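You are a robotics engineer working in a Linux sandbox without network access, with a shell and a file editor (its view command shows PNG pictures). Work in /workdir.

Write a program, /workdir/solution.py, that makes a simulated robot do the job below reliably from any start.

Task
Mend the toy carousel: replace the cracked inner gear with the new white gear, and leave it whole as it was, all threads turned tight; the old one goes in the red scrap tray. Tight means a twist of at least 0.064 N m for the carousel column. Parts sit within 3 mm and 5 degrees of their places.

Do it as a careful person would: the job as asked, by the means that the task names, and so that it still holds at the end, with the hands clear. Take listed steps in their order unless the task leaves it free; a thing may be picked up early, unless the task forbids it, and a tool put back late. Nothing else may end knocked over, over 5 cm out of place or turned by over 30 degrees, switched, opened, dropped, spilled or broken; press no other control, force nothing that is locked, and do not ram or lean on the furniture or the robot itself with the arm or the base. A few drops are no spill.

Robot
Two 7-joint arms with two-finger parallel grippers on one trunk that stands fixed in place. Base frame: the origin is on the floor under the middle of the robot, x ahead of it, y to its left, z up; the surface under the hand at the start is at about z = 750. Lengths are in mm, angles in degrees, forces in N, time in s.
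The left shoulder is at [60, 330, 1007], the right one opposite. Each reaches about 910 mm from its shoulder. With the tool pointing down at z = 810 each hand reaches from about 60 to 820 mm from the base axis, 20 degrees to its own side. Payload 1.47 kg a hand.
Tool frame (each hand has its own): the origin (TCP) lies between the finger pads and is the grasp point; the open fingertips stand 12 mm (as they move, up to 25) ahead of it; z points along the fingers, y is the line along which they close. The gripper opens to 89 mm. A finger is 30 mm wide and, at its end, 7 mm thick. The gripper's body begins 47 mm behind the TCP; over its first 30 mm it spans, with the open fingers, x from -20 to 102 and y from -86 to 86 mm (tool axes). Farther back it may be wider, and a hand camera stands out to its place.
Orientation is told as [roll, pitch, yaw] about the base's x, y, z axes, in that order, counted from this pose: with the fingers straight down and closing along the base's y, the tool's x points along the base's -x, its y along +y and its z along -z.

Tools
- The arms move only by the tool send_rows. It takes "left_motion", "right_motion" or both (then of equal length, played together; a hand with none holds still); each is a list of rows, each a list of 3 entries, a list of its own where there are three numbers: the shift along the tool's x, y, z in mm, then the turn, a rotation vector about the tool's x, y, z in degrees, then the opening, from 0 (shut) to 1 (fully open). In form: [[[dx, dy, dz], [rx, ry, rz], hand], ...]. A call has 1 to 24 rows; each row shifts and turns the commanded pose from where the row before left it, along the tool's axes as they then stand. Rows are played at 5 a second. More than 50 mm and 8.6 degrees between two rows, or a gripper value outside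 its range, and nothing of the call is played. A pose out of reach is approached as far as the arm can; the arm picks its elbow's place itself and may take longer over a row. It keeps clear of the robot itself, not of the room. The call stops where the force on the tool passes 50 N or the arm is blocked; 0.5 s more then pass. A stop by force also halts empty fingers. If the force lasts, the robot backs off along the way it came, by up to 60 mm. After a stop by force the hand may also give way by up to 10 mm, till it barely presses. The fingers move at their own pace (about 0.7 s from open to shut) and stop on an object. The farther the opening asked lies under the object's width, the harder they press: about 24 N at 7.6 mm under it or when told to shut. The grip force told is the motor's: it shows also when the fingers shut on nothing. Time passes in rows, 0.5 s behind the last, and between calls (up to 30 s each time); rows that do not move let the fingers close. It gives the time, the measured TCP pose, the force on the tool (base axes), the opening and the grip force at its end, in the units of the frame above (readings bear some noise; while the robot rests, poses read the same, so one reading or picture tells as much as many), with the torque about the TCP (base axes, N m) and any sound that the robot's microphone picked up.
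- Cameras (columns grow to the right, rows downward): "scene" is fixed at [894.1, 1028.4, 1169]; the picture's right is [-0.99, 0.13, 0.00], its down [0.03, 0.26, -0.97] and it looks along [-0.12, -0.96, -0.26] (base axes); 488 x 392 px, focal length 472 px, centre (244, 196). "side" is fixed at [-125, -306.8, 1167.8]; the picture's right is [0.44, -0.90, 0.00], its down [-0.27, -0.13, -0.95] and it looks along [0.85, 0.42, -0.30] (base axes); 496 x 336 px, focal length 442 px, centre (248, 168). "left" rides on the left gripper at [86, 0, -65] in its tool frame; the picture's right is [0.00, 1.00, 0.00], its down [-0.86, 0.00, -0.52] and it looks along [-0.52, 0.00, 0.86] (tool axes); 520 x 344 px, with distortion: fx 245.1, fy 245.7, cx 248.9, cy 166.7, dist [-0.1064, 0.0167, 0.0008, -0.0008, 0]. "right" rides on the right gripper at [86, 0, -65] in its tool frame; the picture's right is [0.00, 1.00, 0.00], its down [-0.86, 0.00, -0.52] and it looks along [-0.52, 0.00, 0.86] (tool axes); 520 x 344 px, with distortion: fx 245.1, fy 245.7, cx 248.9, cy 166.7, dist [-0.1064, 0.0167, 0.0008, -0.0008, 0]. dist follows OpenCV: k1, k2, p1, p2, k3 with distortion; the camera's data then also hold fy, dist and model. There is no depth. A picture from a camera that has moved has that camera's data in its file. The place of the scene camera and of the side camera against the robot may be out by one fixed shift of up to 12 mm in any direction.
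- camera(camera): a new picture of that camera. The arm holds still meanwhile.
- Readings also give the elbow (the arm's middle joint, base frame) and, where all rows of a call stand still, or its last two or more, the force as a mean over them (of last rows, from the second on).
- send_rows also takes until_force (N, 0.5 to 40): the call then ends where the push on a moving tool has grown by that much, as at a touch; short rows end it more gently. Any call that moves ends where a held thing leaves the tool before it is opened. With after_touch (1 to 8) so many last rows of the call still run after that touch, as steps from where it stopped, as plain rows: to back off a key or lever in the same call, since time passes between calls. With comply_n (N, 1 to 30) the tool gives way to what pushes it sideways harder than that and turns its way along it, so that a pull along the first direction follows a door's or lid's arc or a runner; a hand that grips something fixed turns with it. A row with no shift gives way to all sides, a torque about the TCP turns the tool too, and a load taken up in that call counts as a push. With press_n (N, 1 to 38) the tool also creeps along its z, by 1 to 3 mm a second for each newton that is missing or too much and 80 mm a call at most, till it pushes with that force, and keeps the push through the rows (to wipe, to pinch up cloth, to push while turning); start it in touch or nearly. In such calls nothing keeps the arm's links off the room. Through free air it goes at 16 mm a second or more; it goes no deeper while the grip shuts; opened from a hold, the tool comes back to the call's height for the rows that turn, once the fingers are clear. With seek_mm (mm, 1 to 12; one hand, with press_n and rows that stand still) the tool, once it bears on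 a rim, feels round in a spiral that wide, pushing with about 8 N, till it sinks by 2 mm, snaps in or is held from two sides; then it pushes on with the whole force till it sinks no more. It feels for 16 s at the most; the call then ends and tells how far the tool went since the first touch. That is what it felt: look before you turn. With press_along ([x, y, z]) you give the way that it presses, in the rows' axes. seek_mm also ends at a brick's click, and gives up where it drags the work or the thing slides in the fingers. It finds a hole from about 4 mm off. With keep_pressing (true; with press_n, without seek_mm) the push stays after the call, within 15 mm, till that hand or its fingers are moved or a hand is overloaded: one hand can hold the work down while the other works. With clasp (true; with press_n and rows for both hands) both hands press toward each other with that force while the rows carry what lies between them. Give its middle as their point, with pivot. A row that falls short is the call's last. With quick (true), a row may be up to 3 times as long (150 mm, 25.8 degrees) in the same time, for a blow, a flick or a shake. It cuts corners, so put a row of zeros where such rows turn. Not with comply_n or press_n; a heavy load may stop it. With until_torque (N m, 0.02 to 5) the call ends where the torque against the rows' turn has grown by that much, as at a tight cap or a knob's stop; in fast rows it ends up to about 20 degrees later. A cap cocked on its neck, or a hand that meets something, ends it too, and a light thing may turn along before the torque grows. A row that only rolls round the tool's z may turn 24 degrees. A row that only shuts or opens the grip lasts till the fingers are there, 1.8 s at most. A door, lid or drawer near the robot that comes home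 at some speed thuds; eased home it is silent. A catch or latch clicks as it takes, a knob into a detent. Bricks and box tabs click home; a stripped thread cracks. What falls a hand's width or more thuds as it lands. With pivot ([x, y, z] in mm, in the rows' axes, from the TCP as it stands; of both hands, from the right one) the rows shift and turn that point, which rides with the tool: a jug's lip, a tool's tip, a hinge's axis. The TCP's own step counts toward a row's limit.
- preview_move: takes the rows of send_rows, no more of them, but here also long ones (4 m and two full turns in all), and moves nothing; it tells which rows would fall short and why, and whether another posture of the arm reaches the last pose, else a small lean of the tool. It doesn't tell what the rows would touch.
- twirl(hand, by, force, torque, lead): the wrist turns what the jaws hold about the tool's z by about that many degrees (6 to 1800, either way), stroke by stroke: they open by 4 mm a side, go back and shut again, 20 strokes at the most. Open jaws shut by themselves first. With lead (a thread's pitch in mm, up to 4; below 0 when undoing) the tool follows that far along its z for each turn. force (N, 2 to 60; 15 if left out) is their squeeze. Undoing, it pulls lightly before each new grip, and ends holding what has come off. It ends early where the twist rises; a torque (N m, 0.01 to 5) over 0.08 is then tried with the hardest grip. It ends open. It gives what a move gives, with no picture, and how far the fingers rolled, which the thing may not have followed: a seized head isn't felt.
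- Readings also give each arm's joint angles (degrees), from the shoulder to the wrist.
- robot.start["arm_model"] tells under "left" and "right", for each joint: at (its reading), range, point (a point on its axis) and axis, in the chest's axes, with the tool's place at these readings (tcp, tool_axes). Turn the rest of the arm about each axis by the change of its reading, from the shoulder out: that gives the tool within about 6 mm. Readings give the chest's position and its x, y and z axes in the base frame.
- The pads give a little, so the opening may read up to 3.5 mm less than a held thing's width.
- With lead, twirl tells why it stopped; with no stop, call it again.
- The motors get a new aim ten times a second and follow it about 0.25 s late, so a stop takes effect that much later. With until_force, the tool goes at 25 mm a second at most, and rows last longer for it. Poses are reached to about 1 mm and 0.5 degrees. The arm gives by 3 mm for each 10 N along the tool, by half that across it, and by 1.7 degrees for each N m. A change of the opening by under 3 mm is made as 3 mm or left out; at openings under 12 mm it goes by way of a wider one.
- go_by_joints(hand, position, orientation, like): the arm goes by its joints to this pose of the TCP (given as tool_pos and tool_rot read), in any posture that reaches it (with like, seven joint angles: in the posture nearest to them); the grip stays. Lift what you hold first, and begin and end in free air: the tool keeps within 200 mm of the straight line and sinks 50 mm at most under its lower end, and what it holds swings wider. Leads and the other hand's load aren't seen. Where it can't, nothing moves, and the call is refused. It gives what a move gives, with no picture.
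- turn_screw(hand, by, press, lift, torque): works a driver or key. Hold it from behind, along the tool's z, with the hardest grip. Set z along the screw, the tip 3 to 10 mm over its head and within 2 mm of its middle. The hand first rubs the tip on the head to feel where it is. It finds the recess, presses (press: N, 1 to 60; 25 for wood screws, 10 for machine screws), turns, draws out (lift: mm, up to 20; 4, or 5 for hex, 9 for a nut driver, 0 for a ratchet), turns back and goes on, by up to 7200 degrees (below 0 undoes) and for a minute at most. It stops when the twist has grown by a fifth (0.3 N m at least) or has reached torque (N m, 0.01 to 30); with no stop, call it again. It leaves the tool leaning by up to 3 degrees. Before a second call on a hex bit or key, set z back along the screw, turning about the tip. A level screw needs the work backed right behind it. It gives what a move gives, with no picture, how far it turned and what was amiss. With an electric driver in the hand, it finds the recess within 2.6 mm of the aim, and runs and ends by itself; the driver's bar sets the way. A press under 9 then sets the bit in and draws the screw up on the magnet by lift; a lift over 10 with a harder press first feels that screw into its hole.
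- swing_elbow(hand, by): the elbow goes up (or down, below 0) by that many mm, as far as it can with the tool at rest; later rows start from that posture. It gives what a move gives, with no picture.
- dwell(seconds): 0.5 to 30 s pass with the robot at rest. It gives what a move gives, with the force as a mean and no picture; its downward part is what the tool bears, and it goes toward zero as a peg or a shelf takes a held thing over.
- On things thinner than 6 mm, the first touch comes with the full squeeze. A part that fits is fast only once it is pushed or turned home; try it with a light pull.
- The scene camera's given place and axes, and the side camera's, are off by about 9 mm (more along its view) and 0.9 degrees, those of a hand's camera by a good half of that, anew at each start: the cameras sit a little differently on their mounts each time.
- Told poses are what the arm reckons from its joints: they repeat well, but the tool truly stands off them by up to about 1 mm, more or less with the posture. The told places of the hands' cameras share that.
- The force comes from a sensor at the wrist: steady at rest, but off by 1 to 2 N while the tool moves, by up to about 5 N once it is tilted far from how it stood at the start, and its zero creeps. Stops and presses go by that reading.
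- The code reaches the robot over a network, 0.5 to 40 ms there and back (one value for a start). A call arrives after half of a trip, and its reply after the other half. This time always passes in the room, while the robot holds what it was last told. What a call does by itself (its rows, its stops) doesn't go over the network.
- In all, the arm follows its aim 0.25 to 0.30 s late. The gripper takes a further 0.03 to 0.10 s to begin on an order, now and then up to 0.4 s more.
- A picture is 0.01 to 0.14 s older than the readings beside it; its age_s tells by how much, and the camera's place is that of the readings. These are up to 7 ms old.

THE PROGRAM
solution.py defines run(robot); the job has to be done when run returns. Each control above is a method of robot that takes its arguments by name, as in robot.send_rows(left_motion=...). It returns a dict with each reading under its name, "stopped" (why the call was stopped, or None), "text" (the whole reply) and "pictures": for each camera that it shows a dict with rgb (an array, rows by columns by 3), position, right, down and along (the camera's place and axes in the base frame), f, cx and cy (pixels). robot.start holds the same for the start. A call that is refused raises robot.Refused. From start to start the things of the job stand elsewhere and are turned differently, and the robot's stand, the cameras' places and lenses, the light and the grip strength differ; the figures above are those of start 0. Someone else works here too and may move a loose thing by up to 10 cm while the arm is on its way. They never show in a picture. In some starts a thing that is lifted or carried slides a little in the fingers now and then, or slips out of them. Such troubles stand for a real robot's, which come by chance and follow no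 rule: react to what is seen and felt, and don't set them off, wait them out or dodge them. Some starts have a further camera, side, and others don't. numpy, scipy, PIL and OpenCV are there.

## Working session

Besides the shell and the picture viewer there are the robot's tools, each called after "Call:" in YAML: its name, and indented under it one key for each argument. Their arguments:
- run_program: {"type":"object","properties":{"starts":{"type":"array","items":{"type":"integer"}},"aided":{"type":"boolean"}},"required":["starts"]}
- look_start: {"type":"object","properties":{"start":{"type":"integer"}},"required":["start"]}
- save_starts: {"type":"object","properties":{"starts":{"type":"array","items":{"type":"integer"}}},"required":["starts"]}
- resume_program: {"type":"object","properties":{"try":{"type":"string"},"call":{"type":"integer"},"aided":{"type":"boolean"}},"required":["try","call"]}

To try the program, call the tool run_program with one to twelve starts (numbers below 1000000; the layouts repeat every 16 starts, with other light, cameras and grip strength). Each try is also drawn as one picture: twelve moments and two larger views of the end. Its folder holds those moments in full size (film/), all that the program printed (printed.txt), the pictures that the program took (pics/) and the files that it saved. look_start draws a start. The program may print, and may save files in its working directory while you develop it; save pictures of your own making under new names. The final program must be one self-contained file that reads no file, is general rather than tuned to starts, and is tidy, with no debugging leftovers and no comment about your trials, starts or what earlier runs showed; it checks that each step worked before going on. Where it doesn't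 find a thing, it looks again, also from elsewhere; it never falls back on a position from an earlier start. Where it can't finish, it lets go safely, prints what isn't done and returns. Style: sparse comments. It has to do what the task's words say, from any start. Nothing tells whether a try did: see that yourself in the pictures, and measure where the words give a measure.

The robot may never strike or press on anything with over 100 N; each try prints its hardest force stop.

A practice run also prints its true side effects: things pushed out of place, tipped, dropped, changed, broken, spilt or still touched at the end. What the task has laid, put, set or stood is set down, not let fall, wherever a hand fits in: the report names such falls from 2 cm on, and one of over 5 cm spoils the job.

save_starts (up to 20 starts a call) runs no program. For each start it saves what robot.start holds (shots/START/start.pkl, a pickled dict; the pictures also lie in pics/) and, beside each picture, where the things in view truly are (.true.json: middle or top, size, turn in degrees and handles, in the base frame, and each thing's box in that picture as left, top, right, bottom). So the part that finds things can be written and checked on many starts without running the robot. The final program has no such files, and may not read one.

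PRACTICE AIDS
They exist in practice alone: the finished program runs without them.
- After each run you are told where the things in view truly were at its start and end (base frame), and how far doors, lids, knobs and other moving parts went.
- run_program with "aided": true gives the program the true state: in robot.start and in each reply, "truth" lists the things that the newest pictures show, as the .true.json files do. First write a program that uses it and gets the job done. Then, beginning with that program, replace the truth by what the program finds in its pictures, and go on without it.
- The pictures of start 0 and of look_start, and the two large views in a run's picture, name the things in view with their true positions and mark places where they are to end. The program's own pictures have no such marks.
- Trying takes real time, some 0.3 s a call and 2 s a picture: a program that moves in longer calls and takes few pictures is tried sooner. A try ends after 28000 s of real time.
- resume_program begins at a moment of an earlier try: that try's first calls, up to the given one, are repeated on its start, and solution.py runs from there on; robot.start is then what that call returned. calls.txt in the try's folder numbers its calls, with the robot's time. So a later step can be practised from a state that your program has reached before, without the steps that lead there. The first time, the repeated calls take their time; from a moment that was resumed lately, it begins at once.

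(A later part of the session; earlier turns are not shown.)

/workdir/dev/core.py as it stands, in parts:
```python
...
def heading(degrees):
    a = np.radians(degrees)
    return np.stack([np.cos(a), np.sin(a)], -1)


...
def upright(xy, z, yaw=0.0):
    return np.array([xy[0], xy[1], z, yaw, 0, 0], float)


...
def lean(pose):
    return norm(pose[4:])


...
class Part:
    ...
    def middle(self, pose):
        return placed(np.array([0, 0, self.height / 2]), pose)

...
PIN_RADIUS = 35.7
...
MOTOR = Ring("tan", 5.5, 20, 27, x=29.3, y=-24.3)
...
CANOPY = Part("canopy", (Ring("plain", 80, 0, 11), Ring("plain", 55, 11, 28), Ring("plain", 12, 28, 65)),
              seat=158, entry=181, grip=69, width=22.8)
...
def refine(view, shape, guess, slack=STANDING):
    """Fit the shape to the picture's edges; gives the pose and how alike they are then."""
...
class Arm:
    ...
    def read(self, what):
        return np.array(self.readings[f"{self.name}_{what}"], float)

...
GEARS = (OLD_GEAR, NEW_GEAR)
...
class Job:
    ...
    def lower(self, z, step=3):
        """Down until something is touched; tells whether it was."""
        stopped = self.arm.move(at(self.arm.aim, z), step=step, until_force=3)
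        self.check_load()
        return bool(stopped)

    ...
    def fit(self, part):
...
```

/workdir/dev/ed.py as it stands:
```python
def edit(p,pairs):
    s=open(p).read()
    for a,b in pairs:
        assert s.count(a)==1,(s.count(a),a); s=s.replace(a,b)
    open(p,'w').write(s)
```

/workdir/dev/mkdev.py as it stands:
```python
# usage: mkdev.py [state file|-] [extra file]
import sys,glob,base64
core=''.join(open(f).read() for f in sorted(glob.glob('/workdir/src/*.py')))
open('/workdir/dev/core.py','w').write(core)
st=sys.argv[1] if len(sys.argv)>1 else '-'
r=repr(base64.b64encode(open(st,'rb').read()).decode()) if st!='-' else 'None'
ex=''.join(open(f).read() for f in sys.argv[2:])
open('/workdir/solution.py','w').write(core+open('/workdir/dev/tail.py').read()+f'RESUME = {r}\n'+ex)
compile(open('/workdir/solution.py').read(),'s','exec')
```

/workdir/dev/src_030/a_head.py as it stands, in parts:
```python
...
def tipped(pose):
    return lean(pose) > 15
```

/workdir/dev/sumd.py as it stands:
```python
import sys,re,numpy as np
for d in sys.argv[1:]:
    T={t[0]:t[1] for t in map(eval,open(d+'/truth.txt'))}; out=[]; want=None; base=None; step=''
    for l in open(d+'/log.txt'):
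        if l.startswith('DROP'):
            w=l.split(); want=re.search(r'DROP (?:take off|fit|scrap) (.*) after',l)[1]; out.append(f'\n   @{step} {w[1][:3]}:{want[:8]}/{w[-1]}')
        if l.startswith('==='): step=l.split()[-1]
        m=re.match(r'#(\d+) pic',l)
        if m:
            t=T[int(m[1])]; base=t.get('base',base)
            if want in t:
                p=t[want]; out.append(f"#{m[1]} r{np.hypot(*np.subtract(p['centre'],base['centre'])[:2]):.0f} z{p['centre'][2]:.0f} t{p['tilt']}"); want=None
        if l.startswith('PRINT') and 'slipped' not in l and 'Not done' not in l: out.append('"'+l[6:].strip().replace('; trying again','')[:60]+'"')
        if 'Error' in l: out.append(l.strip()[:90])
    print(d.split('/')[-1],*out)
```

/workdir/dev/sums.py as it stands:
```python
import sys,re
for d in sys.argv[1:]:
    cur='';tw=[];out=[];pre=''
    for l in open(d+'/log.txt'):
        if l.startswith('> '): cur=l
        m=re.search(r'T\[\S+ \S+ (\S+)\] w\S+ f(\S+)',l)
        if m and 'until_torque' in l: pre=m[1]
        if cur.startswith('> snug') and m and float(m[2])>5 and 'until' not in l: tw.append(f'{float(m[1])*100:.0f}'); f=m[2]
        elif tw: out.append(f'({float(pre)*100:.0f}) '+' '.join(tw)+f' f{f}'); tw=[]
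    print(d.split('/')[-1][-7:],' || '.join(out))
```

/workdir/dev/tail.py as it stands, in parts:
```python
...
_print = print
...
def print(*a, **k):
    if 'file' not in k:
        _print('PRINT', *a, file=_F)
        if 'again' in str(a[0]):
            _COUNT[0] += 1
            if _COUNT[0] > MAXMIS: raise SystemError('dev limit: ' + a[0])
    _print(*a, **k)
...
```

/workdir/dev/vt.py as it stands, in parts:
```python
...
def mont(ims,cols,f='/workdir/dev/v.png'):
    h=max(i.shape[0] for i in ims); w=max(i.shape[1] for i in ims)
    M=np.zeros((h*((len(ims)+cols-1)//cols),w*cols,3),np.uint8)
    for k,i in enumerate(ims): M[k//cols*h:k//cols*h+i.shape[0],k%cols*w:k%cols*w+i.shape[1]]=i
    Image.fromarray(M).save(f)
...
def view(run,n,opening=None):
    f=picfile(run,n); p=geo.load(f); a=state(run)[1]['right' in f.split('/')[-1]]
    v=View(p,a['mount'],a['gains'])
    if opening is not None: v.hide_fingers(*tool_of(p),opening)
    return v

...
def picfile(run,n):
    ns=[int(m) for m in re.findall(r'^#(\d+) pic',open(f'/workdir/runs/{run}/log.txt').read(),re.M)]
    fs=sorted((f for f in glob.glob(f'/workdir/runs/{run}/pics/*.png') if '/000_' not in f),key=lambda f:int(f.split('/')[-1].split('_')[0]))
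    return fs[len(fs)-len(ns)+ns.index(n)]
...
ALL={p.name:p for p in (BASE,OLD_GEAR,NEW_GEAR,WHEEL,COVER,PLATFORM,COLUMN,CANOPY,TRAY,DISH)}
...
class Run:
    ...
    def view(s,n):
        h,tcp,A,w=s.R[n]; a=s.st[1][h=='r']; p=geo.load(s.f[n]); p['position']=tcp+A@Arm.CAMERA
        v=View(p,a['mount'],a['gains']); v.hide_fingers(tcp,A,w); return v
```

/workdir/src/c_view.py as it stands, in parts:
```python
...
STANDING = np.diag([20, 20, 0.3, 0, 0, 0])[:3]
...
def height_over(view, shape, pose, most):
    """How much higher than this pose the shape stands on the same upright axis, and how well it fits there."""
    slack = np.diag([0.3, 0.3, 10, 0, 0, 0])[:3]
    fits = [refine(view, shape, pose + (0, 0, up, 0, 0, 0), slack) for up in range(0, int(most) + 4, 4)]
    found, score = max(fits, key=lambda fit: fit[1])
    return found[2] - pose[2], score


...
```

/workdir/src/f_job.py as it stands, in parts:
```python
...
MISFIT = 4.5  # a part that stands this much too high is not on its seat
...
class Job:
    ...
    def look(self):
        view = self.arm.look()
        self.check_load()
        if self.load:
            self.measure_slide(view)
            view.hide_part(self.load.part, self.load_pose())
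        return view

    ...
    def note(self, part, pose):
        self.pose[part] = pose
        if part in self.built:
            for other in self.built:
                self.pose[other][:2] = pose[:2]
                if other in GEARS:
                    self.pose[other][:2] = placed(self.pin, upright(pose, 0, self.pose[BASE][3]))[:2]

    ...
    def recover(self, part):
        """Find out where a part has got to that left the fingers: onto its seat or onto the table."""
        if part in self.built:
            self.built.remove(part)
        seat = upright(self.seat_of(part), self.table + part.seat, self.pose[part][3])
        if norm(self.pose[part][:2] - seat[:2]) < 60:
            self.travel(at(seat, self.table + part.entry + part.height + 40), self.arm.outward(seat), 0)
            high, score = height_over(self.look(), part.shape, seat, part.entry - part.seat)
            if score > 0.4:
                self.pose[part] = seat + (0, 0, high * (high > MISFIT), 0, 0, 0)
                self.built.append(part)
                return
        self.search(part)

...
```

```bash
cd /workdir; cat src/c_view.py
```

```text
# ---------------------------------------------------------------- pictures

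class View:
    """A picture with its camera's model, corrected by `mount` (shift and turn in the camera's axes)."""

    def __init__(self, picture, mount=np.zeros(6), gains=np.ones(3)):
        self.picture = picture
        self.rgb = np.asarray(picture["rgb"], np.float32)[..., :3]
        self.focal = np.array([picture["f"], picture.get("fy") or picture["f"]])
        self.centre = np.array([picture["cx"], picture["cy"]])
        self.lens = list(picture.get("dist", np.zeros(5)))
        self.aim(mount)
        self.clear = np.pad(np.ones(np.subtract(self.rgb.shape[:2], 6), np.float32), 3)
        self.light = (self.rgb / 255) ** 2.2
        self.tint(gains)

    def aim(self, mount):
        told = np.array([self.picture[k] for k in ("right", "down", "along")], float).T
        self.eye = np.array(self.picture["position"], float) + told @ mount[:3]
        self.axes = told @ Rotation.from_rotvec(mount[3:6], degrees=True).as_matrix()
        return self

    def tint(self, gains):
        smooth = cv2.GaussianBlur(self.rgb, (0, 0), 0.7) * np.float32(gains)
        self.hue, _, self.value = cv2.split(cv2.cvtColor(smooth, cv2.COLOR_RGB2HSV))
        self.saturation = (self.value - smooth.min(2)) / (self.value + 6)
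        self.paints = {}

    def paint(self, name):
        """How much each pixel looks like this paint, from 0 to 1."""
        if name not in self.paints:
            if name in HUES:
                middle, spread, blur, least = HUES[name]
                match = ramp(abs(wrap(self.hue - middle)), spread + blur, spread)
                match = match * ramp(self.saturation, least / 2, least)
            elif name in ("white", "grey"):
                match = ramp(self.saturation, 0.24, 0.12)
                if name == "white":
                    match = match * ramp(self.value / (ndimage.grey_erosion(self.value, 15) + 1), 0.7, 1.3)
            elif name == "teal":
                match = np.maximum(ramp(abs(self.hue - 170), 110, 85), ramp(self.saturation, 0.3, 0.1) * 0.7)
                match = match * (1 - self.paint("blue"))
            elif name == "bore":
                match = ramp(self.value / (ndimage.grey_closing(self.value, 25) + 1), 0.8, 0.5)
            else:
                match = np.zeros_like(self.value)
            self.paints[name] = match.astype(np.float32)
        return self.paints[name]

    def project(self, points):
        local = (points - self.eye) @ self.axes
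        depth = np.maximum(local[..., 2], 1.0)
        x, y = local[..., 0] / depth, local[..., 1] / depth
        k1, k2, p1, p2, k3 = self.lens
        r2 = x * x + y * y
        near = np.minimum(r2, 2.5)
        scale = 1 + near * (k1 + near * (k2 + near * k3))
        u = x * scale + 2 * p1 * x * y + p2 * (near + 2 * x * x)
        v = y * scale + 2 * p2 * x * y + p1 * (near + 2 * y * y)
        return np.clip(np.stack([u, v], -1) * self.focal + self.centre, -3000, 3000)

    def sample(self, image, pixels):
        flat = pixels.reshape(-1, pixels.shape[-2], 2).astype(np.float32)
        return cv2.remap(image, flat, None, cv2.INTER_LINEAR).reshape(pixels.shape[:-1] + image.shape[2:])

    def hide(self, points):
        """Leave out what lies behind the hull of these points."""
        hull = cv2.convexHull(np.round(self.project(points)).astype(np.int32))
        cv2.fillConvexPoly(self.clear, hull, 0)
        cv2.polylines(self.clear, [hull], True, 0, 4)

    def hide_fingers(self, tcp, axes, opening):
        # each block has two ends: half its width, its thickness, its place along the tool
        for block in (((12, 9, 25), (12, 9, -15)), ((17, 16, 6), (17, 16, -25)), ((22, 22, -16), (22, 50, -48))):
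            for side in (-1, 1):
                corners = [(x, side * (opening / 2 + y), z)
                           for half, thick, z in block for x in (-half, half) for y in (0, thick)]
                self.hide(np.array(corners) @ axes.T + tcp)

    def hide_part(self, part, pose):
        angles = np.arange(0, 360, 10.0)
        for ring in part.shape:
            rims = np.vstack([circle(ring.outer + 1, z, angles) for z in (ring.low, ring.high)])
            self.hide(placed(rims + (ring.x, ring.y, 0), pose))


# middle hue, half width, soft margin, least saturation
HUES = {"red": (357, 9, 6, 0.4), "gold": (44, 14, 15, 0.35), "tan": (46, 12, 10, 0.3), "yellow": (52, 9, 4, 0.25),
        "green": (132, 45, 27, 0.16), "blue": (215, 14, 10, 0.35), "pure teal": (185, 11, 9, 0.3)}
WARM = ("gold", "yellow", "")
KIN = {"yellow": "gold"}


def outline_in(view, shape, pose):
    eye = (view.eye - pose[:3]) @ pose_axes(pose)
    return canopy_outline(eye) if shape is CANOPY.shape else outline_of(shape, eye)


def paint_lead(view, outline, pixels):
    """How much more these pixels (..., point, 2) look like each point's paint ahead than the one behind."""
    lead = np.zeros(pixels.shape[:-1], np.float32)
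    for name in set(outline.ahead) | set(outline.behind):
        sign = (outline.ahead == name).astype(np.float32) - (outline.behind == name)
        if name:
            lead[..., sign != 0] += sign[sign != 0] * view.sample(view.paint(name), pixels[..., sign != 0, :])
    return lead


def likeness(view, outline, pose, shifts, gap):
    """How well the outline fits the picture's paints and edges at each sideways shift, from 0 to 1."""
    moves = np.pad(shifts, ((0, 0), (0, 1)))[:, None]
    pixels = [view.project(placed(outline.points + side * gap * outline.across, pose) + moves)
              for side in (3, 1, -1, -3)]
    ahead, behind = pixels[1:3]
    colours = np.stack([view.sample(view.rgb, each) for each in pixels])
    steps = norm(np.diff(colours, axis=0)) / (norm(colours[1:3]).mean(0) + 20)
    edge = np.clip((steps[1] - (steps[0] + steps[2]) / 2) / 0.08, -1, 1)
    for side, names in ((ahead, outline.ahead), (behind, outline.behind)):
        for name in set(names) - {"", "bore", "grey"}:
            edge[:, names == name] *= view.sample(view.paint(KIN.get(name, name)), side[:, names == name])
    contrast = np.clip(paint_lead(view, outline, ahead) - paint_lead(view, outline, behind), -1, 1)
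    telling = ~(np.isin(outline.ahead, WARM) & np.isin(outline.behind, WARM))
    match = np.where(telling, (contrast + edge) / 2, edge)
    clear = view.sample(view.clear, ahead) * view.sample(view.clear, behind)
    return (match * clear).sum(1) / np.maximum(clear.sum(1), 0.4 * len(telling) + 1)


def edge_marks(view, outline, pose, span):
    """The picture's edges next to the outline: the points kept, their pixels and their normals."""
    pixels = view.project(placed(outline.points, pose))
    normal = view.project(placed(outline.points + 0.1 * outline.across, pose)) - pixels
    normal /= norm(normal)[:, None] + 1e-9
    steps = np.arange(-span - 2.5, span + 2.6, 0.5)
    line = pixels + steps[:, None, None] * normal
    profile = sum(view.sample(view.light, line + side * normal[:, ::-1] * (1, -1)) for side in (-1, 0, 1)) / 3
    slope = norm(profile[7:-3] - profile[3:-7]) / (norm(profile).mean(0) + 0.003)
    lead = paint_lead(view, outline, line)
    weight = 0.12 + np.clip(lead[10:] - lead[:-10], -0.1, 1)
    padded = np.pad(slope, ((1, 1), (0, 0)), constant_values=9)
    peak = (slope >= padded[2:]) & (slope >= padded[:-2]) & (slope > 0.12)
    score = peak * np.sqrt(slope) * weight
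    best, each = score.argmax(0), np.arange(len(pixels))
    before, top, after = (padded[best + k, each] for k in range(3))
    offset = steps[5:-5][best] + 0.25 * (before - after) / np.minimum(before - 2 * top + after, -1e-6)
    marks = pixels + offset[:, None] * normal
    keep = (score[best, each] > 0.04) & (view.sample(view.clear, marks) > 0.9)
    return outline.points[keep], marks[keep], normal[keep]


def misses(view, marks, pose):
    points, pixels, normal = marks
    return ((view.project(placed(points, pose)) - pixels) * normal).sum(1)


# The ways in which a pose may differ from the guess, one to a row.
STANDING = np.diag([20, 20, 0.3, 0, 0, 0])[:3]
LOOSE = np.diag([10, 10, 6, 0, 4, 4])[[0, 1, 2, 4, 5]]


def refine(view, shape, guess, slack=STANDING):
    """Fit the shape to the picture's edges; gives the pose and how alike they are then."""
    if shape is CANOPY.shape or MOTOR in shape:
        slack = np.vstack([slack, [0, 0, 0, 10, 0, 0]])
    if tipped(guess):
        slack = np.vstack([slack, np.array([0, 0, 0, 0, -guess[5], guess[4]]) / 5])
    change, pose = np.zeros(len(slack)), guess
    for span in (5, 3, 2):
        outline = outline_in(view, shape, pose)
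        marks = edge_marks(view, outline, pose, span) if len(outline.points) > 8 else ((),)
        if len(marks[0]) < 10:
            return pose, 0.0
        change = least_squares(lambda c: np.r_[soften(misses(view, marks, guess + c @ slack), span / 4), c],
                               change, x_scale=1 / np.maximum(norm(slack), 1), max_nfev=25).x
        pose = guess + change @ slack
    if tipped(guess):
        pose[4:] *= lean(guess) / lean(pose)
    gap = max(1.2, norm(view.eye - pose[:3]) / 130)
    return pose, likeness(view, outline, pose, np.zeros((1, 2)), gap)[0]


def soften(errors, scale):
    return np.sign(errors) * np.sqrt(np.log1p((errors / scale) ** 2))


def matches(view, shape, guess, radius, slack=STANDING):
    """The refined fits within `radius` of the guess with their scores, the best first."""
    candidates = []
    rim = circle(max(30, shape[0].outer), 20, np.arange(0, 360, 30.0))
    for tile in grid(guess, radius + 24, 50):
        pose = np.r_[tile, guess[2:]]
        if view.sample(view.clear, view.project(placed(rim, pose))).any():
            candidates.append(best_shift(view, shape, pose, min(radius, 25)))
    candidates.sort(key=lambda c: -c[1])
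    starts = [pose for pose, score in candidates[:5] if score > 0.6 * candidates[0][1] > 0]
    return sorted((refine(view, shape, pose, slack) for pose in starts + [guess]), key=lambda fit: -fit[1])


def spot(view, shape, guess, radius, slack=STANDING):
    return matches(view, shape, guess, radius, slack)[0]


def height_over(view, shape, pose, most):
    """How much higher than this pose the shape stands on the same upright axis, and how well it fits there."""
    slack = np.diag([0.3, 0.3, 10, 0, 0, 0])[:3]
    fits = [refine(view, shape, pose + (0, 0, up, 0, 0, 0), slack) for up in range(0, int(most) + 4, 4)]
    found, score = max(fits, key=lambda fit: fit[1])
    return found[2] - pose[2], score


def still_there(view, shape, pose):
    """Whether what little shows of a mostly hidden shape is where it was."""
    outline = outline_in(view, shape, pose)
    outline = outline.only(view.sample(view.clear, view.project(placed(outline.points, pose))) > 0.9)
    if len(outline.points) < 10:
        return False
    shifts = grid(np.zeros(2), 8, 1)
    scores = likeness(view, outline, pose, shifts, 1.5)
    return scores[norm(shifts) < 2.5].max() > max(0.22, 0.85 * scores.max())


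def best_shift(view, shape, pose, half):
    shifts = grid(np.zeros(2), half, 2.5 if half > 8 else 1.25)
    if shape is CANOPY.shape:
        waves = stripe_waves(view, np.pad(shifts, ((0, 0), (0, 1))) + pose[:3])
        best = abs(waves).argmax()
        yaw = pose[3] + wrap(np.degrees(np.angle(waves[best])) / 6 - 15 - pose[3], 60)
        return np.r_[pose[:2] + shifts[best], pose[2], yaw, pose[4:]], abs(waves[best])
    outline = outline_in(view, shape, pose)
    if len(outline.points) < 8:
        return pose, 0.0
    scores = likeness(view, outline.only(slice(None, None, 1 + len(outline.points) // 120)), pose, shifts,
                      2.2 if half > 8 else 1.4)
    return np.r_[pose[:2] + shifts[scores.argmax()], pose[2:]], scores.max()


def stripe_waves(view, feet):
    """The six-fold swing of red around a canopy with its foot at each of these places."""
    angles = np.arange(0, 360, 7.5)
    rings = np.vstack([circle(r, ROOF_RIM + (80 - r) * ROOF_SLOPE, angles) for r in (32, 52, 73)])
    pixels = view.project(feet[:, None] + rings)
    swing = (view.sample(view.paint("red"), pixels) - view.sample(view.paint("white"), pixels))
    swing *= view.sample(view.clear, pixels)
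    return swing @ np.tile(np.exp(6j * np.radians(angles)), 3) / len(rings) * np.pi / 2
```

```bash
cd /workdir/dev; sed -n 60,90p vt.py; grep "^(199\|^(203" ../runs/035_start82/truth.txt | cut -c1-900; cat > t42.py <<'E'
from vt import *
run='035_start82'
ims=[np.array(Image.open(picfile(run,n)).convert('RGB').resize((780,516))) for n in (199,203)]
ims.append(np.array(Image.open(sorted(glob.glob(f'/workdir/runs/{run}/film/*'))[-1]).convert('RGB')))
print(sorted(glob.glob(f'/workdir/runs/{run}/film/*')))
mont(ims,2)
E
python t42.py
```

```text
class Run:
    def __init__(s,run):
        s.run=run; s.R=readings(run); s.st=state(run)
        fs=sorted((f for f in glob.glob(f'/workdir/runs/{run}/pics/*.png') if '/000_' not in f),key=lambda f:int(f.split('/')[-1].split('_')[0]))
        s.f=dict(zip(s.R,fs[len(fs)-len(s.R):])); s.T={t[0]:(t[1],t[3]) for t in map(eval,open(f'/workdir/runs/{run}/truth.txt'))}
    def view(s,n):
        h,tcp,A,w=s.R[n]; a=s.st[1][h=='r']; p=geo.load(s.f[n]); p['position']=tcp+A@Arm.CAMERA
        v=View(p,a['mount'],a['gains']); v.hide_fingers(tcp,A,w); return v
(199, {'spares dish': {'name': 'blue spares dish', 'centre': [874.0, 251.0, 759.0], 'size': [110.0, 100.0, 18.0], 'yaw': -107.0, 'tilt': 0, 'foot_top_z': [750.0, 768.0]}, 'column': {'name': 'carousel column', 'centre': [512.0, -14.0, 792.0], 'size': [30.0, 30.0, 84.0], 'yaw': -163.0, 'tilt': 0, 'foot_top_z': [750.0, 834.0]}, 'cover': {'name': 'carousel cover', 'centre': [656.0, 103.0, 818.0], 'size': [140.0, 140.0, 43.0], 'yaw': -138.0, 'tilt': 11, 'foot_top_z': [777.0, 859.0]}, 'canopy': {'name': 'striped canopy', 'centre': [825.0, 403.0, 782.0], 'size': [161.0, 161.0, 65.0], 'yaw': -105.0, 'tilt': 0, 'foot_top_z': [750.0, 815.0]}, 'scrap tray': {'name': 'red scrap tray', 'centre':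 [608.0, -82.0, 759.0], 'size': [110.0, 100.0, 18.0], 'yaw': -143.0, 'tilt': 0, 'foot_top_z': [750.0, 768.0]}, 'platform': {'name': 'horse platform', 'centre': [721.0, 267.0, 781.0], 'size': [152.0, 152.0, 63.
(203, {'column': {'name': 'carousel column', 'centre': [512.0, -14.0, 792.0], 'size': [30.0, 30.0, 84.0], 'yaw': -163.0, 'tilt': 0, 'foot_top_z': [750.0, 834.0]}, 'cover': {'name': 'carousel cover', 'centre': [656.0, 103.0, 818.0], 'size': [140.0, 140.0, 43.0], 'yaw': -138.0, 'tilt': 11, 'foot_top_z': [777.0, 859.0]}, 'canopy': {'name': 'striped canopy', 'centre': [825.0, 403.0, 782.0], 'size': [161.0, 161.0, 65.0], 'yaw': -105.0, 'tilt': 0, 'foot_top_z': [750.0, 815.0]}, 'scrap tray': {'name': 'red scrap tray', 'centre': [608.0, -82.0, 759.0], 'size': [110.0, 100.0, 18.0], 'yaw': -143.0, 'tilt': 0, 'foot_top_z': [750.0, 768.0]}, 'platform': {'name': 'horse platform', 'centre': [721.0, 267.0, 781.0], 'size': [152.0, 152.0, 63.0], 'yaw': -143.0, 'tilt': 0, 'foot_top_z': [750.0, 813.0]}, 'drive wheel': {'name': 'blue drive wheel', 'centre': [656.0, 106.0, 797.0], 'size': [57.0, 57.0, 54.0]
['/workdir/runs/035_start82/film/00_0s.png', '/workdir/runs/035_start82/film/01_20s.png', '/workdir/runs/035_start82/film/02_42s.png', '/workdir/runs/035_start82/film/03_59s.png', '/workdir/runs/035_start82/film/04_78s.png', '/workdir/runs/035_start82/film/05_93s.png', '/workdir/runs/035_start82/film/06_112s.png', '/workdir/runs/035_start82/film/07_134s.png', '/workdir/runs/035_start82/film/08_159s.png', '/workdir/runs/035_start82/film/09_187s.png', '/workdir/runs/035_start82/film/10_219s.png', '/workdir/runs/035_start82/film/11_258s.png']
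```

View /workdir/dev/v.png

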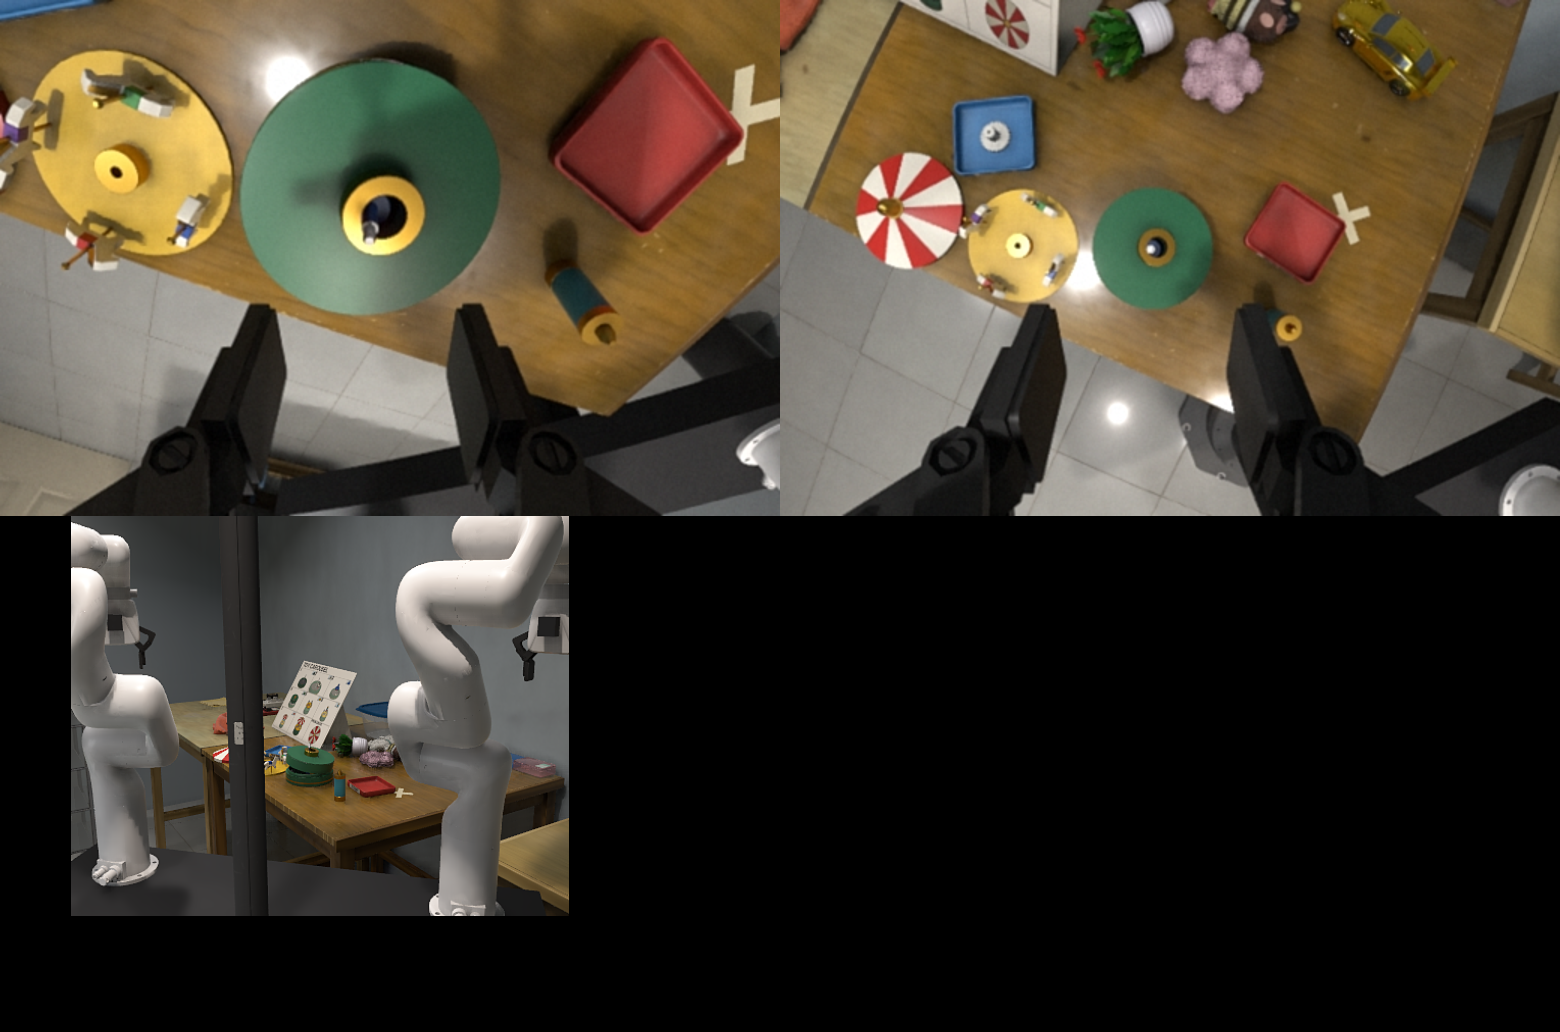

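```bash
cd /workdir/dev; cat > t43.py <<'E'
from vt import *
def askew_over(view, shape, pose, most):
    slack = np.diag([3, 3, 10, 0, 6, 6])[[0, 1, 2, 4, 5]]
    fits = [refine(view, shape, pose + (0, 0, up, 0, *10 * heading(way)), slack)
            for up in range(8, int(most) + 4, 8) for way in range(0, 360, 60)]
    return max(fits, key=lambda fit: fit[1])
import os
for f in sorted(glob.glob('/workdir/runs/0[2-9]*/log.txt')):
    txt=open(f).read(); run=f.split('/')[-2]
    for m in re.finditer(r'> recover (.*)\n(?:#\d+ t.*\n)+#(\d+) pic.*\n(?:  other.*\n)*   height_over (.*)',txt):
        part=ALL[m[1]]; n=int(m[2])
        try:
            R=Run(run); v=R.view(n)
        except Exception as e: print(run,'skip',repr(e)[:50]); continue
        T=R.T[n][0]; t=T.get(part.name)
        b=T.get('base') or next((R.T[k][0]['base'] for k in sorted(R.T,reverse=True) if k<n and 'base' in R.T[k][0]),None)
        if b is None: continue
        xy=np.array(b['centre'][:2])
        if part in GEARS: xy=xy+PIN_RADIUS*heading(b['yaw'])
        seat=upright(xy,750+part.seat,t['yaw'] if t and part is CANOPY else 0)
        t0=time.time(); p,s=askew_over(v,part.shape,seat,part.entry-part.seat)
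        print(run,n,part.name,'level:',m[3],'| askew',np.round(part.middle(p),1),'lean %.1f'%lean(p),'score %.2f'%s,'%.1fs'%(time.time()-t0),'| true',t and (t['centre'],t['tilt']))
E
python t43.py
```

```text
021_start35 318 white gear level: 3.8 score 0.47 | askew [629.4  77.8 781.9] lean 2.0 score 0.61 1.3s | true ([630.0, 77.0, 782.0], 0)
021_start44 196 cover level: -1.0 score 0.73 | askew [302.  600.1 799.5] lean 1.0 score 0.73 4.9s | true ([302.0, 600.0, 799.0], 0)
030_start31 221 drive wheel level: -2.3 score 0.74 | askew [465.5 378.4 792.2] lean 1.5 score 0.75 5.1s | true ([468.0, 379.0, 797.0], 0)
034_start19 200 cover level: -0.6 score 0.70 | askew [665.2  94.6 797.6] lean 1.5 score 0.70 4.6s | true ([666.0, 95.0, 799.0], 0)
034_start19 239 drive wheel level: -2.4 score 0.81 | askew [663.   94.3 792.2] lean 1.1 score 0.78 3.6s | true ([665.0, 94.0, 797.0], 0)
034_start23 228 drive wheel level: -1.1 score 0.73 | askew [673.4 140.2 792. ] lean 1.6 score 0.69 2.9s | true ([676.0, 140.0, 797.0], 0)
034_start49 150 column level: 4.3 score 0.50 | askew [475.7 364.1 889.8] lean 11.5 score 0.25 0.2s | true ([479.0, 371.0, 892.0], 0)
034_start49 245 drive wheel level: -2.4 score 0.82 | askew [476.3 370.9 790.8] lean 4.3 score 0.75 2.8s | true ([479.0, 370.0, 797.0], 0)
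034_start49 296 cracked gear level: 7.2 score 0.07 | askew [492.4 337.3 792.4] lean 16.0 score 0.14 0.9s | true ([516.0, 345.0, 783.0], 123)
035_start82 199 cover level: 12.3 score 0.37 | askew [655.6 103.4 817.7] lean 10.9 score 0.83 2.8s | true ([656.0, 103.0, 818.0], 11)
```

```bash
cd /workdir; cat dev/x_drop.py; python dev/sumd.py runs/034_* | cut -c1-330; grep -l "slipped" runs/0[0-3]*/printed.txt | grep -v "034_\|033_"
```

```text
MAXMIS = 30
DROP_P = {'canopy': .35, 'column': .5, 'platform': .35, 'cover': .25, 'drive wheel': .4, 'cracked gear': .6, 'white gear': .6}
_D = {'left': None, 'done': set(), 'rng': None}
_close = Job.close_on
def _close2(self, part, yaw, tilt):
    _close(self, part, yaw, tilt)
    if _D['rng'] is None: _D['rng'] = np.random.default_rng(int(abs(self.pose[BASE][0] * 1000 + self.pose[BASE][1] * 77)))
    key = (len(self.steps), part.name)
    if key not in _D['done']:
        _D['done'].add(key)
        _D['plan'] = _D['rng'].uniform(45, 120) if _D['rng'].random() < DROP_P[part.name] else None
    _D['left'] = _D['plan']
Job.close_on = _close2
_send = Arm.send
def _send2(self, rows, **options):
    job = SPY.job
    if _D['left'] is None or not job.load or options or job.load.part in job.built and job.steps[0][0] == 'fit': return _send(self, rows, **options)
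    path = np.cumsum([norm(np.array(r[0], float)) for r in rows])
    if path[-1] < _D['left']:
        _D['left'] -= path[-1]; return _send(self, rows, **options)
    i = int(np.argmax(path >= _D['left'])) + 1
    L(f'DROP {job.steps[0][0]} {job.load.part.name} after {_D["plan"]:.0f}')
    _D['left'] = _D['plan'] = None
    rows = (list(rows) + [((0, 0, 0), (0, 0, 0))])[:i + 1]
    out = [[list(map(float, s)), list(map(float, t)), float((self.asked if k < i else job.load.part.width + 7) / FULL_OPEN)] for k, (s, t) in enumerate(rows)]
    self.call('send_rows', **{f'{self.name}_motion': out[-24:]})
    return 'the held thing left the tool'
Arm.send = _send2
034_start16 
   @33 tak:canopy/106 #52 r251 z778 t145 "Stopped: the canopy was not found."
034_start19 
   @33 tak:canopy/75 #52 r187 z778 t145 
   @180 tak:cover/84 #200 r1 z799 t0 
   @222 tak:drive wh/88 #239 r0 z797 t0 
   @532 fit:canopy/50 #552 r206 z778 t145 "the fingers did not close on the canopy" "the fingers did not close on the canopy" "the canopy is no longer between the fingers" "the fingers did not close on the canopy" "Stopped: the canopy is no longer between the fingers."
034_start23 
   @208 tak:drive wh/67 #228 r0 z797 t0 
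   @285 fit:white ge/86 #306 r213 z766 t0 
   @365 fit:cover/56 #387 r476 z772 t1 
   @413 fit:platform/107 #435 r161 z781 t0 
   @462 fit:column/107 #481 r220 z769 t90 "Stopped: the column is out of reach."
034_start25 
   @55 tak:column/112 #148 r43 z914 t32 "Stopped: the column was not found."
034_start29 
   @32 tak:canopy/87 #54 r184 z778 t144 "Stopped: the canopy was not found."
034_start31 
   @32 tak:canopy/114 #53 r98 z837 t68 "Stopped: the canopy was not found."
034_start49 
   @54 tak:column/47 #150 r0 z892 t0 
   @224 tak:drive wh/104 #245 r1 z797 t0 
   @266 scr:cracked /69 #296 r45 z783 t123 "Stopped: the cracked gear was not found."
034_start60 
   @32 tak:canopy/85 #51 r62 z879 t60 "Stopped: the canopy was not found."
runs/017_start2/printed.txt
runs/019_start22/printed.txt
runs/021_start44/printed.txt
runs/030_start29/printed.txt
runs/030_start31/printed.txt
runs/030_start37/printed.txt
runs/035_start82/printed.txt
```

```bash
cd /workdir; for r in 017_start2 019_start22 021_start44 030_start29 030_start31 030_start37; do echo "== $r"; awk '/^===/{h=$0} /slipped/{print h; print a; print b; print c; print $0} /^#.* t[0-9]/{a=b;b=c;c=$0}' runs/$r/log.txt | cut -c1-200 | head -6; done
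```

```text
== 017_start2
=== fit platform at call 397
#410 t491 l1  p[391.9 -61.8 781.2] r[-0.2 0.4 134.9] F[-0.6 -0.4 1.7] T[0.100 -0.210 -0.030] w31.9 f28.3  
#411 t492 l1  p[391.8 -61.7 781.2] r[-0.2 0.4 134.9] F[-0.7 -0.2 2.8] T[0.130 -0.270 0.050] w31.9 f28.1  
#413 t493 l3  p[391.1 -61.9 805.7] r[0.1 0.2 134.8] F[-0.7 0.1 -0.1] T[-0.020 -0.100 -0.010] w19.6 f0.1 STOP stopped in row 3 (left hand): the held thing left the tool; the comman 
PRINT the platform slipped out of the fingers; trying again
== 019_start22
=== remove cover at call 222
#235 t288 r1  p[630.8 -62.9 831.9] r[0.0 -0.1 -154.9] F[-0.4 -0.2 -0.2] T[0.060 -0.060 -0.010] w42.1 f23.3  
#236 t288 r1  p[630.8 -63.0 831.9] r[0.0 -0.1 -154.9] F[-0.8 -0.5 0.3] T[-0.040 -0.110 -0.030] w42.1 f23.6  
#238 t290 r8  p[631.7 -63.2 910.3] r[0.0 0.0 -154.9] F[-0.3 -0.4 0.2] T[0.050 -0.040 -0.010] w30.4 f0.1 STOP the held thing left the tool; the commanded pose is now the measured one 
PRINT the cover slipped out of the fingers; trying again
== 021_start44
=== remove cover at call 178
#186 t229 l1  p[303.1 600.4 833.6] r[-0.1 0.1 -112.0] F[0.5 -0.3 0.1] T[0.050 0.040 -0.010] w62.4 f0.0  
#188 t230 l1  p[303.1 600.4 833.6] r[-0.2 0.1 -112.0] F[0.9 -0.2 0.4] T[0.060 0.090 -0.010] w41.6 f28.0  
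#189 t232 l8  p[303.2 600.9 888.7] r[-0.1 0.0 -112.0] F[0.4 -0.4 -0.1] T[0.040 0.030 -0.010] w30.4 f0.1 STOP the held thing left the tool; the commanded pose is now the measured one 
PRINT the cover slipped out of the fingers; trying again
== 030_start29
=== fit cover at call 313
#326 t393 l1  p[561.3 282.7 804.8] r[-0.3 0.3 154.6] F[-0.2 1.0 0.4] T[-0.200 0.030 -0.030] w40.7 f27.8  
#327 t394 l3  p[561.0 282.5 829.7] r[-0.3 -0.3 154.6] F[-0.1 0.8 -1.2] T[-0.110 0.010 -0.020] w40.7 f27.2  
#328 t395 l3  p[561.2 282.2 937.2] r[-0.2 0.2 154.6] F[0.0 0.9 0.1] T[-0.120 0.020 -0.020] w30.0 f0.0 STOP the held thing left the tool; the commanded pose is now the measured one 
PRINT the cover slipped out of the fingers; trying again
== 030_start31
=== remove drive wheel at call 204
#212 t251 l1  p[467.0 378.1 826.7] r[-0.3 -0.2 166.6] F[0.2 0.1 0.4] T[-0.010 0.030 -0.010] w41.2 f0.0  
#214 t253 l1  p[467.3 378.0 826.7] r[-0.2 0.0 166.8] F[0.3 0.2 0.3] T[0.010 0.040 0.000] w21.5 f27.7  
#215 t255 l9  p[466.4 378.1 901.3] r[-0.3 0.1 166.8] F[0.4 -0.2 -0.2] T[0.030 0.070 -0.010] w8.7 f0.1 STOP the held thing left the tool; the commanded pose is now the measured one 
PRINT the drive wheel slipped out of the fingers; trying again
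== 030_start37
=== fit canopy at call 469
#480 t600 l1  p[590.1 -207.8 821.6] r[-0.4 9.7 134.3] F[0.2 0.0 0.4] T[0.130 -0.080 -0.020] w22.9 f27.6  
#481 t601 l3  p[590.0 -208.2 846.5] r[-0.2 9.6 134.3] F[0.2 -0.5 -1.1] T[0.090 0.020 -0.010] w22.9 f27.6  
#482 t603 l5  p[565.7 -183.7 981.6] r[-0.2 9.8 134.3] F[-0.1 -0.9 -0.2] T[0.170 -0.020 -0.010] w10.3 f0.1 STOP the held thing left the tool; the commanded pose is now the measured one 
PRINT the canopy slipped out of the fingers; trying again
```

```bash
cd /workdir; grep -n "tipped" src/*.py | cut -c1-170; PYTHONPATH=dev python - <<'E'
from ed import edit
edit('src/a_head.py',[("    return lean(pose) > 15","    return lean(pose) > 6")])
edit('src/c_view.py',[('''    if shape is CANOPY.shape or MOTOR in shape:
        slack = np.vstack([slack, [0, 0, 0, 10, 0, 0]])
    if tipped(guess):
''','''    propped = tipped(guess) and slack is STANDING
    if shape is CANOPY.shape or MOTOR in shape:
        slack = np.vstack([slack, [0, 0, 0, 10, 0, 0]])
    if propped:
'''),('''    if tipped(guess):
        pose[4:] *=''','''    if propped:
        pose[4:] *='''),
('''def still_there(''','''def askew_over(view, shape, pose, most):
    """The best fit of a shape that has come to rest at a slant over this pose, and its score."""
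    slack = np.diag([3, 3, 10, 0, 6, 6])[[0, 1, 2, 4, 5]]
    fits = [refine(view, shape, pose + (0, 0, up, 0, *12 * heading(way)), slack)
            for up in range(4, min(int(most), 40) + 4, 8) for way in range(0, 360, 60)]
    return max(fits, key=lambda fit: fit[1])


def still_there(''')])
edit('src/f_job.py',[('''            high, score = height_over(self.look(), part.shape, seat, part.entry - part.seat)
            if score > 0.4:
                self.pose[part] = seat + (0, 0, high * (high > MISFIT), 0, 0, 0)
                self.built.append(part)
''','''            view, most = self.look(), part.entry - part.seat
            high, score = height_over(view, part.shape, seat, most)
            pose = seat + (0, 0, high * (high > MISFIT), 0, 0, 0)
            askew, better = askew_over(view, part.shape, seat, most)
            if tipped(askew) and better > score + 0.12:
                pose, score = askew, better
            if score > 0.4:
                self.pose[part] = pose
                self.built.append(part)
'''),('''        if part in self.built:
            for other in self.built:
                self.pose[other][:2] = pose[:2]''','''        if part in self.built and not tipped(pose):
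            for other in self.built:
                self.pose[other][:2] = pose[:2]''')])
E
python dev/mkdev.py runs/035_start82/state_179.bin
```

```text
src/a_head.py:82:def tipped(pose):
src/c_view.py:164:    if tipped(guess):
src/c_view.py:175:    if tipped(guess):
src/f_job.py:363:        if tipped(pose):
src/f_job.py:378:        for tilt in range(-25, 50, 5) if tipped(pose) else range(least, most + 1, 5):
src/f_job.py:383:                if (abs(turn) <= Arm.TWIST or tipped(pose)) and spare > 0 and -1 < righted(pose, yaw, tilt) < 66:
src/f_job.py:589:        if part in self.built or tipped(self.pose[part]):
```

Call:
resume_program:
  try: "035_start82"
  call: 179
  aided: true

```text
start 82: the program ran to its end; ended at 644 s after 360 calls; force stops 0; side effects: none; picture: runs/036_start82/film.png
truly, at the start (base frame, mm): carousel base middle [656.0, 107.0, 804.0], turned -131.0 degrees; white gear middle [874.0, 251.0, 766.0], turned -107.0 degrees; carousel cover middle [656.0, 107.0, 799.0], turned -131.0 degrees; horse platform middle [656.0, 107.0, 855.0], turned -131.0 degrees; striped canopy middle [656.0, 107.0, 941.0], turned -131.0 degrees; carousel column middle [656.0, 107.0, 888.0], turned -131.0 degrees; scrap tray top [608.0, -82.0, 754.0], turned -143.0 degrees; red scrap tray middle [608.0, -82.0, 759.0], turned -143.0 degrees
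truly, at the end (base frame, mm): carousel base middle [655.0, 105.0, 804.0], turned -129.0 degrees; white gear middle [633.0, 77.0, 782.0], turned -61.0 degrees; carousel cover middle [655.0, 105.0, 799.0], turned -131.0 degrees; horse platform middle [656.0, 105.0, 855.0], turned -113.0 degrees; striped canopy middle [655.0, 105.0, 941.0], turned -131.0 degrees; carousel column middle [655.0, 105.0, 889.0], turned -74.0 degrees; cracked inner gear middle [608.0, -81.0, 766.0], turned 143.0 degrees; scrap tray top [608.0, -82.0, 754.0], turned -143.0 degrees
truly, parts that move: drive stick turns from 0 (shut) to 25 (open) degrees: -0 at the start, -0 to -0 on the way, -0 at the end; rear wheels turns from 0 (shut) to 360 (open) degrees: 0 at the start, 0 to 0 on the way, 0 at the end; front wheels turns from 0 (shut) to 360 (open) degrees: 0 at the start, 0 to 0 on the way, 0 at the end
the cover slipped out of the fingers; trying again
```

```bash
cd /workdir; awk '/slipped/{f=1} /=== remove drive/{f=0} f' runs/036_start82/log.txt | cut -c1-170 | grep -v "spot\|l1  p" | head -50; python dev/sums.py runs/035_* | cut -c1-200
```

```text
PRINT the cover slipped out of the fingers; trying again
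> back_off
> recover cover
#197 t230 l3  p[656.3 106.2 942.2] r[0.0 0.0 159.4] F[0.4 -0.1 0.2] T[0.030 0.060 -0.020] w52.4 f0.1  
#199 pic left
   height_over 14.3 score 0.38
> grasp cover
> hover cover
#200 t237 l9  p[656.5 100.4 900.2] r[0.0 -0.2 98.1] F[0.2 0.2 0.0] T[-0.020 0.020 0.010] w62.4 f0.0  
#202 pic left
   see cover True [655.8 107.9 796.8 18.7] moved 0.3 ERR [-0.2 3.9] true [656.0, 104.0, 818.0] yaw -137.0 tilt 10
#204 t241 l10 until_force=4 p[656.8 100.7 850.5] r[0.0 -0.2 94.4] F[0.2 0.2 -0.1] T[-0.030 0.020 0.000] w62.4 f0.1  
#206 pic left
   see cover True [655.7 107.9 796.7 18.7] moved 0.1 ERR [-0.3 3.9] true [656.0, 104.0, 818.0] yaw -137.0 tilt 10
#208 t245 l7  p[656.3 100.7 922.4] r[0.1 -0.2 94.4] F[0.4 -0.2 -1.3] T[0.030 0.050 0.000] w41.2 f27.7  
> set_down
#210 t251 l11  p[389.9 -51.2 936.0] r[-0.1 9.9 130.6] F[0.0 0.5 -1.2] T[-0.070 0.000 -0.020] w41.2 f27.8  
#211 t252 l5  p[390.1 -51.6 832.5] r[-0.1 9.9 131.0] F[-0.2 0.2 -1.3] T[-0.030 -0.030 0.000] w41.2 f27.6  
#213 pic left
   INHAND cover true-model(tool) [0.7 0.3 -1.0] tilt 7 model lean 0.1
   drop -0.8 match 0.55
#214 t256 l12 until_force=3 p[390.9 -51.6 810.1] r[-0.1 9.9 131.1] F[0.2 0.2 -1.1] T[-0.040 0.020 -0.010] w40.8 f28.2 STOP TOUCH as was asked; the commanded pose now lies
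#215 t257 l5 until_force=3 p[391.3 -51.8 810.0] r[0.1 10.3 131.1] F[0.0 0.0 0.0] T[0.030 0.020 0.000] w40.8 f28.0 STOP TOUCH as was asked; the commanded pose now lies on 
#220 pic left
   see cover True [389.3 -50.4 749.5 55.2] moved 5.2 ERR [0.3 0.6] true [389.0, -51.0, 771.0] yaw -96.0 tilt 0
start71 (1) 2 0 2 f28.1 || (1) 3 1 2 f28.0 || (-6) 6 9 7 8 7 9 9 11 8 f27.8
start72 (-5) 6 7 8 8 9 9 10 11 9 11 f28.0
start73 (-6) 8 7 8 6 10 10 10 10 11 11 12 12 f28.1
start74 (-6) 4 4 5 6 6 7 8 7 8 7 9 9 10 10 10 9 10 9 11 10 42 f27.8
start75 (-3) 9 7 10 8 11 9 11 10 12 12 13 12 f22.5
start76 (-6) 8 8 9 8 9 10 9 10 12 f25.4
start77 (3) 4 3 4 f28.0 || (4) 3 3 4 f27.7 || (-3) 10 9 9 9 10 11 12 11 12 13 13 14 14 f27.9
start78 (1) 10 10 11 10 11 12 11 13 11 14 14 14 f27.0
start79 (-7) 6 7 6 5 8 9 9 9 8 11 9 11 11 f27.9
start80 (4) 3 2 2 f24.6 || (-3) 8 8 7 7 7 8 11 12 10 13 12 12 13 f24.8
start81 (-3) 9 9 9 9 10 11 10 11 12 13 13 13 f27.9
start82 
```

```bash
cd /workdir; grep -n "T\[.* 0.4[0-9]0\]\|T\[.* -0.4[0-9]0\]" runs/035_start74/log.txt | cut -c1-200 | tail -3; sed -n 120,175p dev/tail.py | cut -c1-200; ls dev/x_*
```

```text
814:#542 t686 r1  p[675.0 -13.7 904.1] r[0.0 -0.1 -165.6] F[0.4 -0.8 -0.5] T[0.010 0.000 0.420] w30.0 f27.8  
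_print = print
_COUNT = [0]
MAXMIS = 4
def print(*a, **k):
    if 'file' not in k:
        _print('PRINT', *a, file=_F)
        if 'again' in str(a[0]):
            _COUNT[0] += 1
            if _COUNT[0] > MAXMIS: raise SystemError('dev limit: ' + a[0])
    _print(*a, **k)
_init = Job.__init__
def _init2(self, robot):
    _init(self, robot); SPY.job = self
    if RESUME:
        SPY.n, _SKIP[0], state = _pickle.loads(_zlib.decompress(_b64.b64decode(RESUME)))
        _restore(self, state); self.survey = lambda: None
Job.__init__ = _init2
_run = run
def run(robot):
    global SPY
    SPY = Spy(robot)
    if RESUME and 'arm_model' not in robot.start: robot.start['arm_model'] = {n: {'point': [[60, y, 0]]} for n, y in (('left', 330), ('right', -330))}
    if RESUME: robot.start.setdefault('pictures', {})
    try:
        (EXPERIMENT if 'EXPERIMENT' in globals() else _run)(SPY)
    except Exception:
        L(_tb.format_exc()); _print(_tb.format_exc()[-120:])
dev/x_c.py
dev/x_drop.py
dev/x_p.py
dev/x_tip.py
dev/x_w.py
```

```bash
cd /workdir; cat > dev/x_over.py <<'E'
def EXPERIMENT(robot):
    for k in range(4):
        r = robot.send_rows(right_motion=[[[0, 0, 0], [0, 0, 1.0], 18 / 88.7]])
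        _print(r['right_ft_torque'], r['right_tool_rot'], [l for l in r['text'].split('\n') if 'sound' in l.lower() or 'crack' in l.lower()])
    robot.send_rows(right_motion=[[[0, 0, 0], [0, 0, 0], 50 / 88.7]])
    robot.send_rows(right_motion=[[[0, 0, -25], [0, 0, 0], 50 / 88.7]] * 3)
E
python dev/mkdev.py - dev/x_over.py
```

```text
(no output)
```

Call:
resume_program:
  try: "035_start74"
  call: 542

```text
start 74: the program ran to its end; ended at 692 s after 6 calls; force stops 0; side effects: none; picture: runs/037_start74/film.png
truly, at the start (base frame, mm): carousel base middle [674.0, -14.0, 804.0], turned -121.0 degrees; white gear middle [862.0, 73.0, 766.0], turned -125.0 degrees; carousel cover middle [674.0, -14.0, 799.0], turned -121.0 degrees; horse platform middle [674.0, -14.0, 855.0], turned -121.0 degrees; striped canopy middle [674.0, -14.0, 941.0], turned -121.0 degrees; carousel column middle [674.0, -14.0, 888.0], turned -121.0 degrees; scrap tray top [595.0, -237.0, 754.0], turned -145.0 degrees; red scrap tray middle [595.0, -237.0, 759.0], turned -145.0 degrees
truly, at the end (base frame, mm): carousel base middle [676.0, -14.0, 804.0], turned -126.0 degrees; white gear middle [655.0, -44.0, 782.0], turned -103.0 degrees; carousel cover middle [676.0, -14.0, 799.0], turned -126.0 degrees; horse platform middle [676.0, -14.0, 855.0], turned -111.0 degrees; striped canopy middle [706.0, -367.0, 782.0], turned -151.0 degrees; carousel column middle [676.0, -14.0, 888.0], turned 53.0 degrees; cracked inner gear middle [594.0, -237.0, 766.0], turned -171.0 degrees; scrap tray top [595.0, -237.0, 754.0], turned -145.0 degrees; blue spares dish middle [862.0, 73.0, 759.0], turned -125.0 degrees; red scrap tray middle [595.0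, -237.0, 759.0], turned -145.0 degrees; artificial plant middle [896.0, -141.0, 781.0], turned -174.0 degrees; plush flower middle [808.0, -241.0, 768.0]; striped plush pig middle [872.0, -307.0, 776.0]; drive stick middle [854.0, -364.0, 787.0], turned to -0.0 degrees (shut 0.0, open 25.0)
truly, parts that move: drive stick turns from 0 (shut) to 25 (open) degrees: -0 at the start, -0 to -0 on the way, -0 at the end; rear wheels turns from 0 (shut) to 360 (open) degrees: 0 at the start, 0 to 0 on the way, 0 at the end; front wheels turns from 0 (shut) to 360 (open) degrees: 0 at the start, 0 to 0 on the way, 0 at the end; pink box lid turns from 0 (shut) to 115 (open) degrees: -0 at the start, -0 to -0 on the way, -0 at the end
[-0.01, -0.04, 0.36] [0.0, -0.1, -166.5] []
[0.1, -0.11, 0.33] [0.0, -0.1, -167.5] []
[0.05, -0.01, 0.38] [0.0, -0.1, -168.5] []
[0.06, -0.05, 0.36] [0.0, -0.1, -169.4] []
```

```bash
cd /workdir; python dev/mkdev.py -; cp -r src dev/src_036
```

```text
(no output)
```

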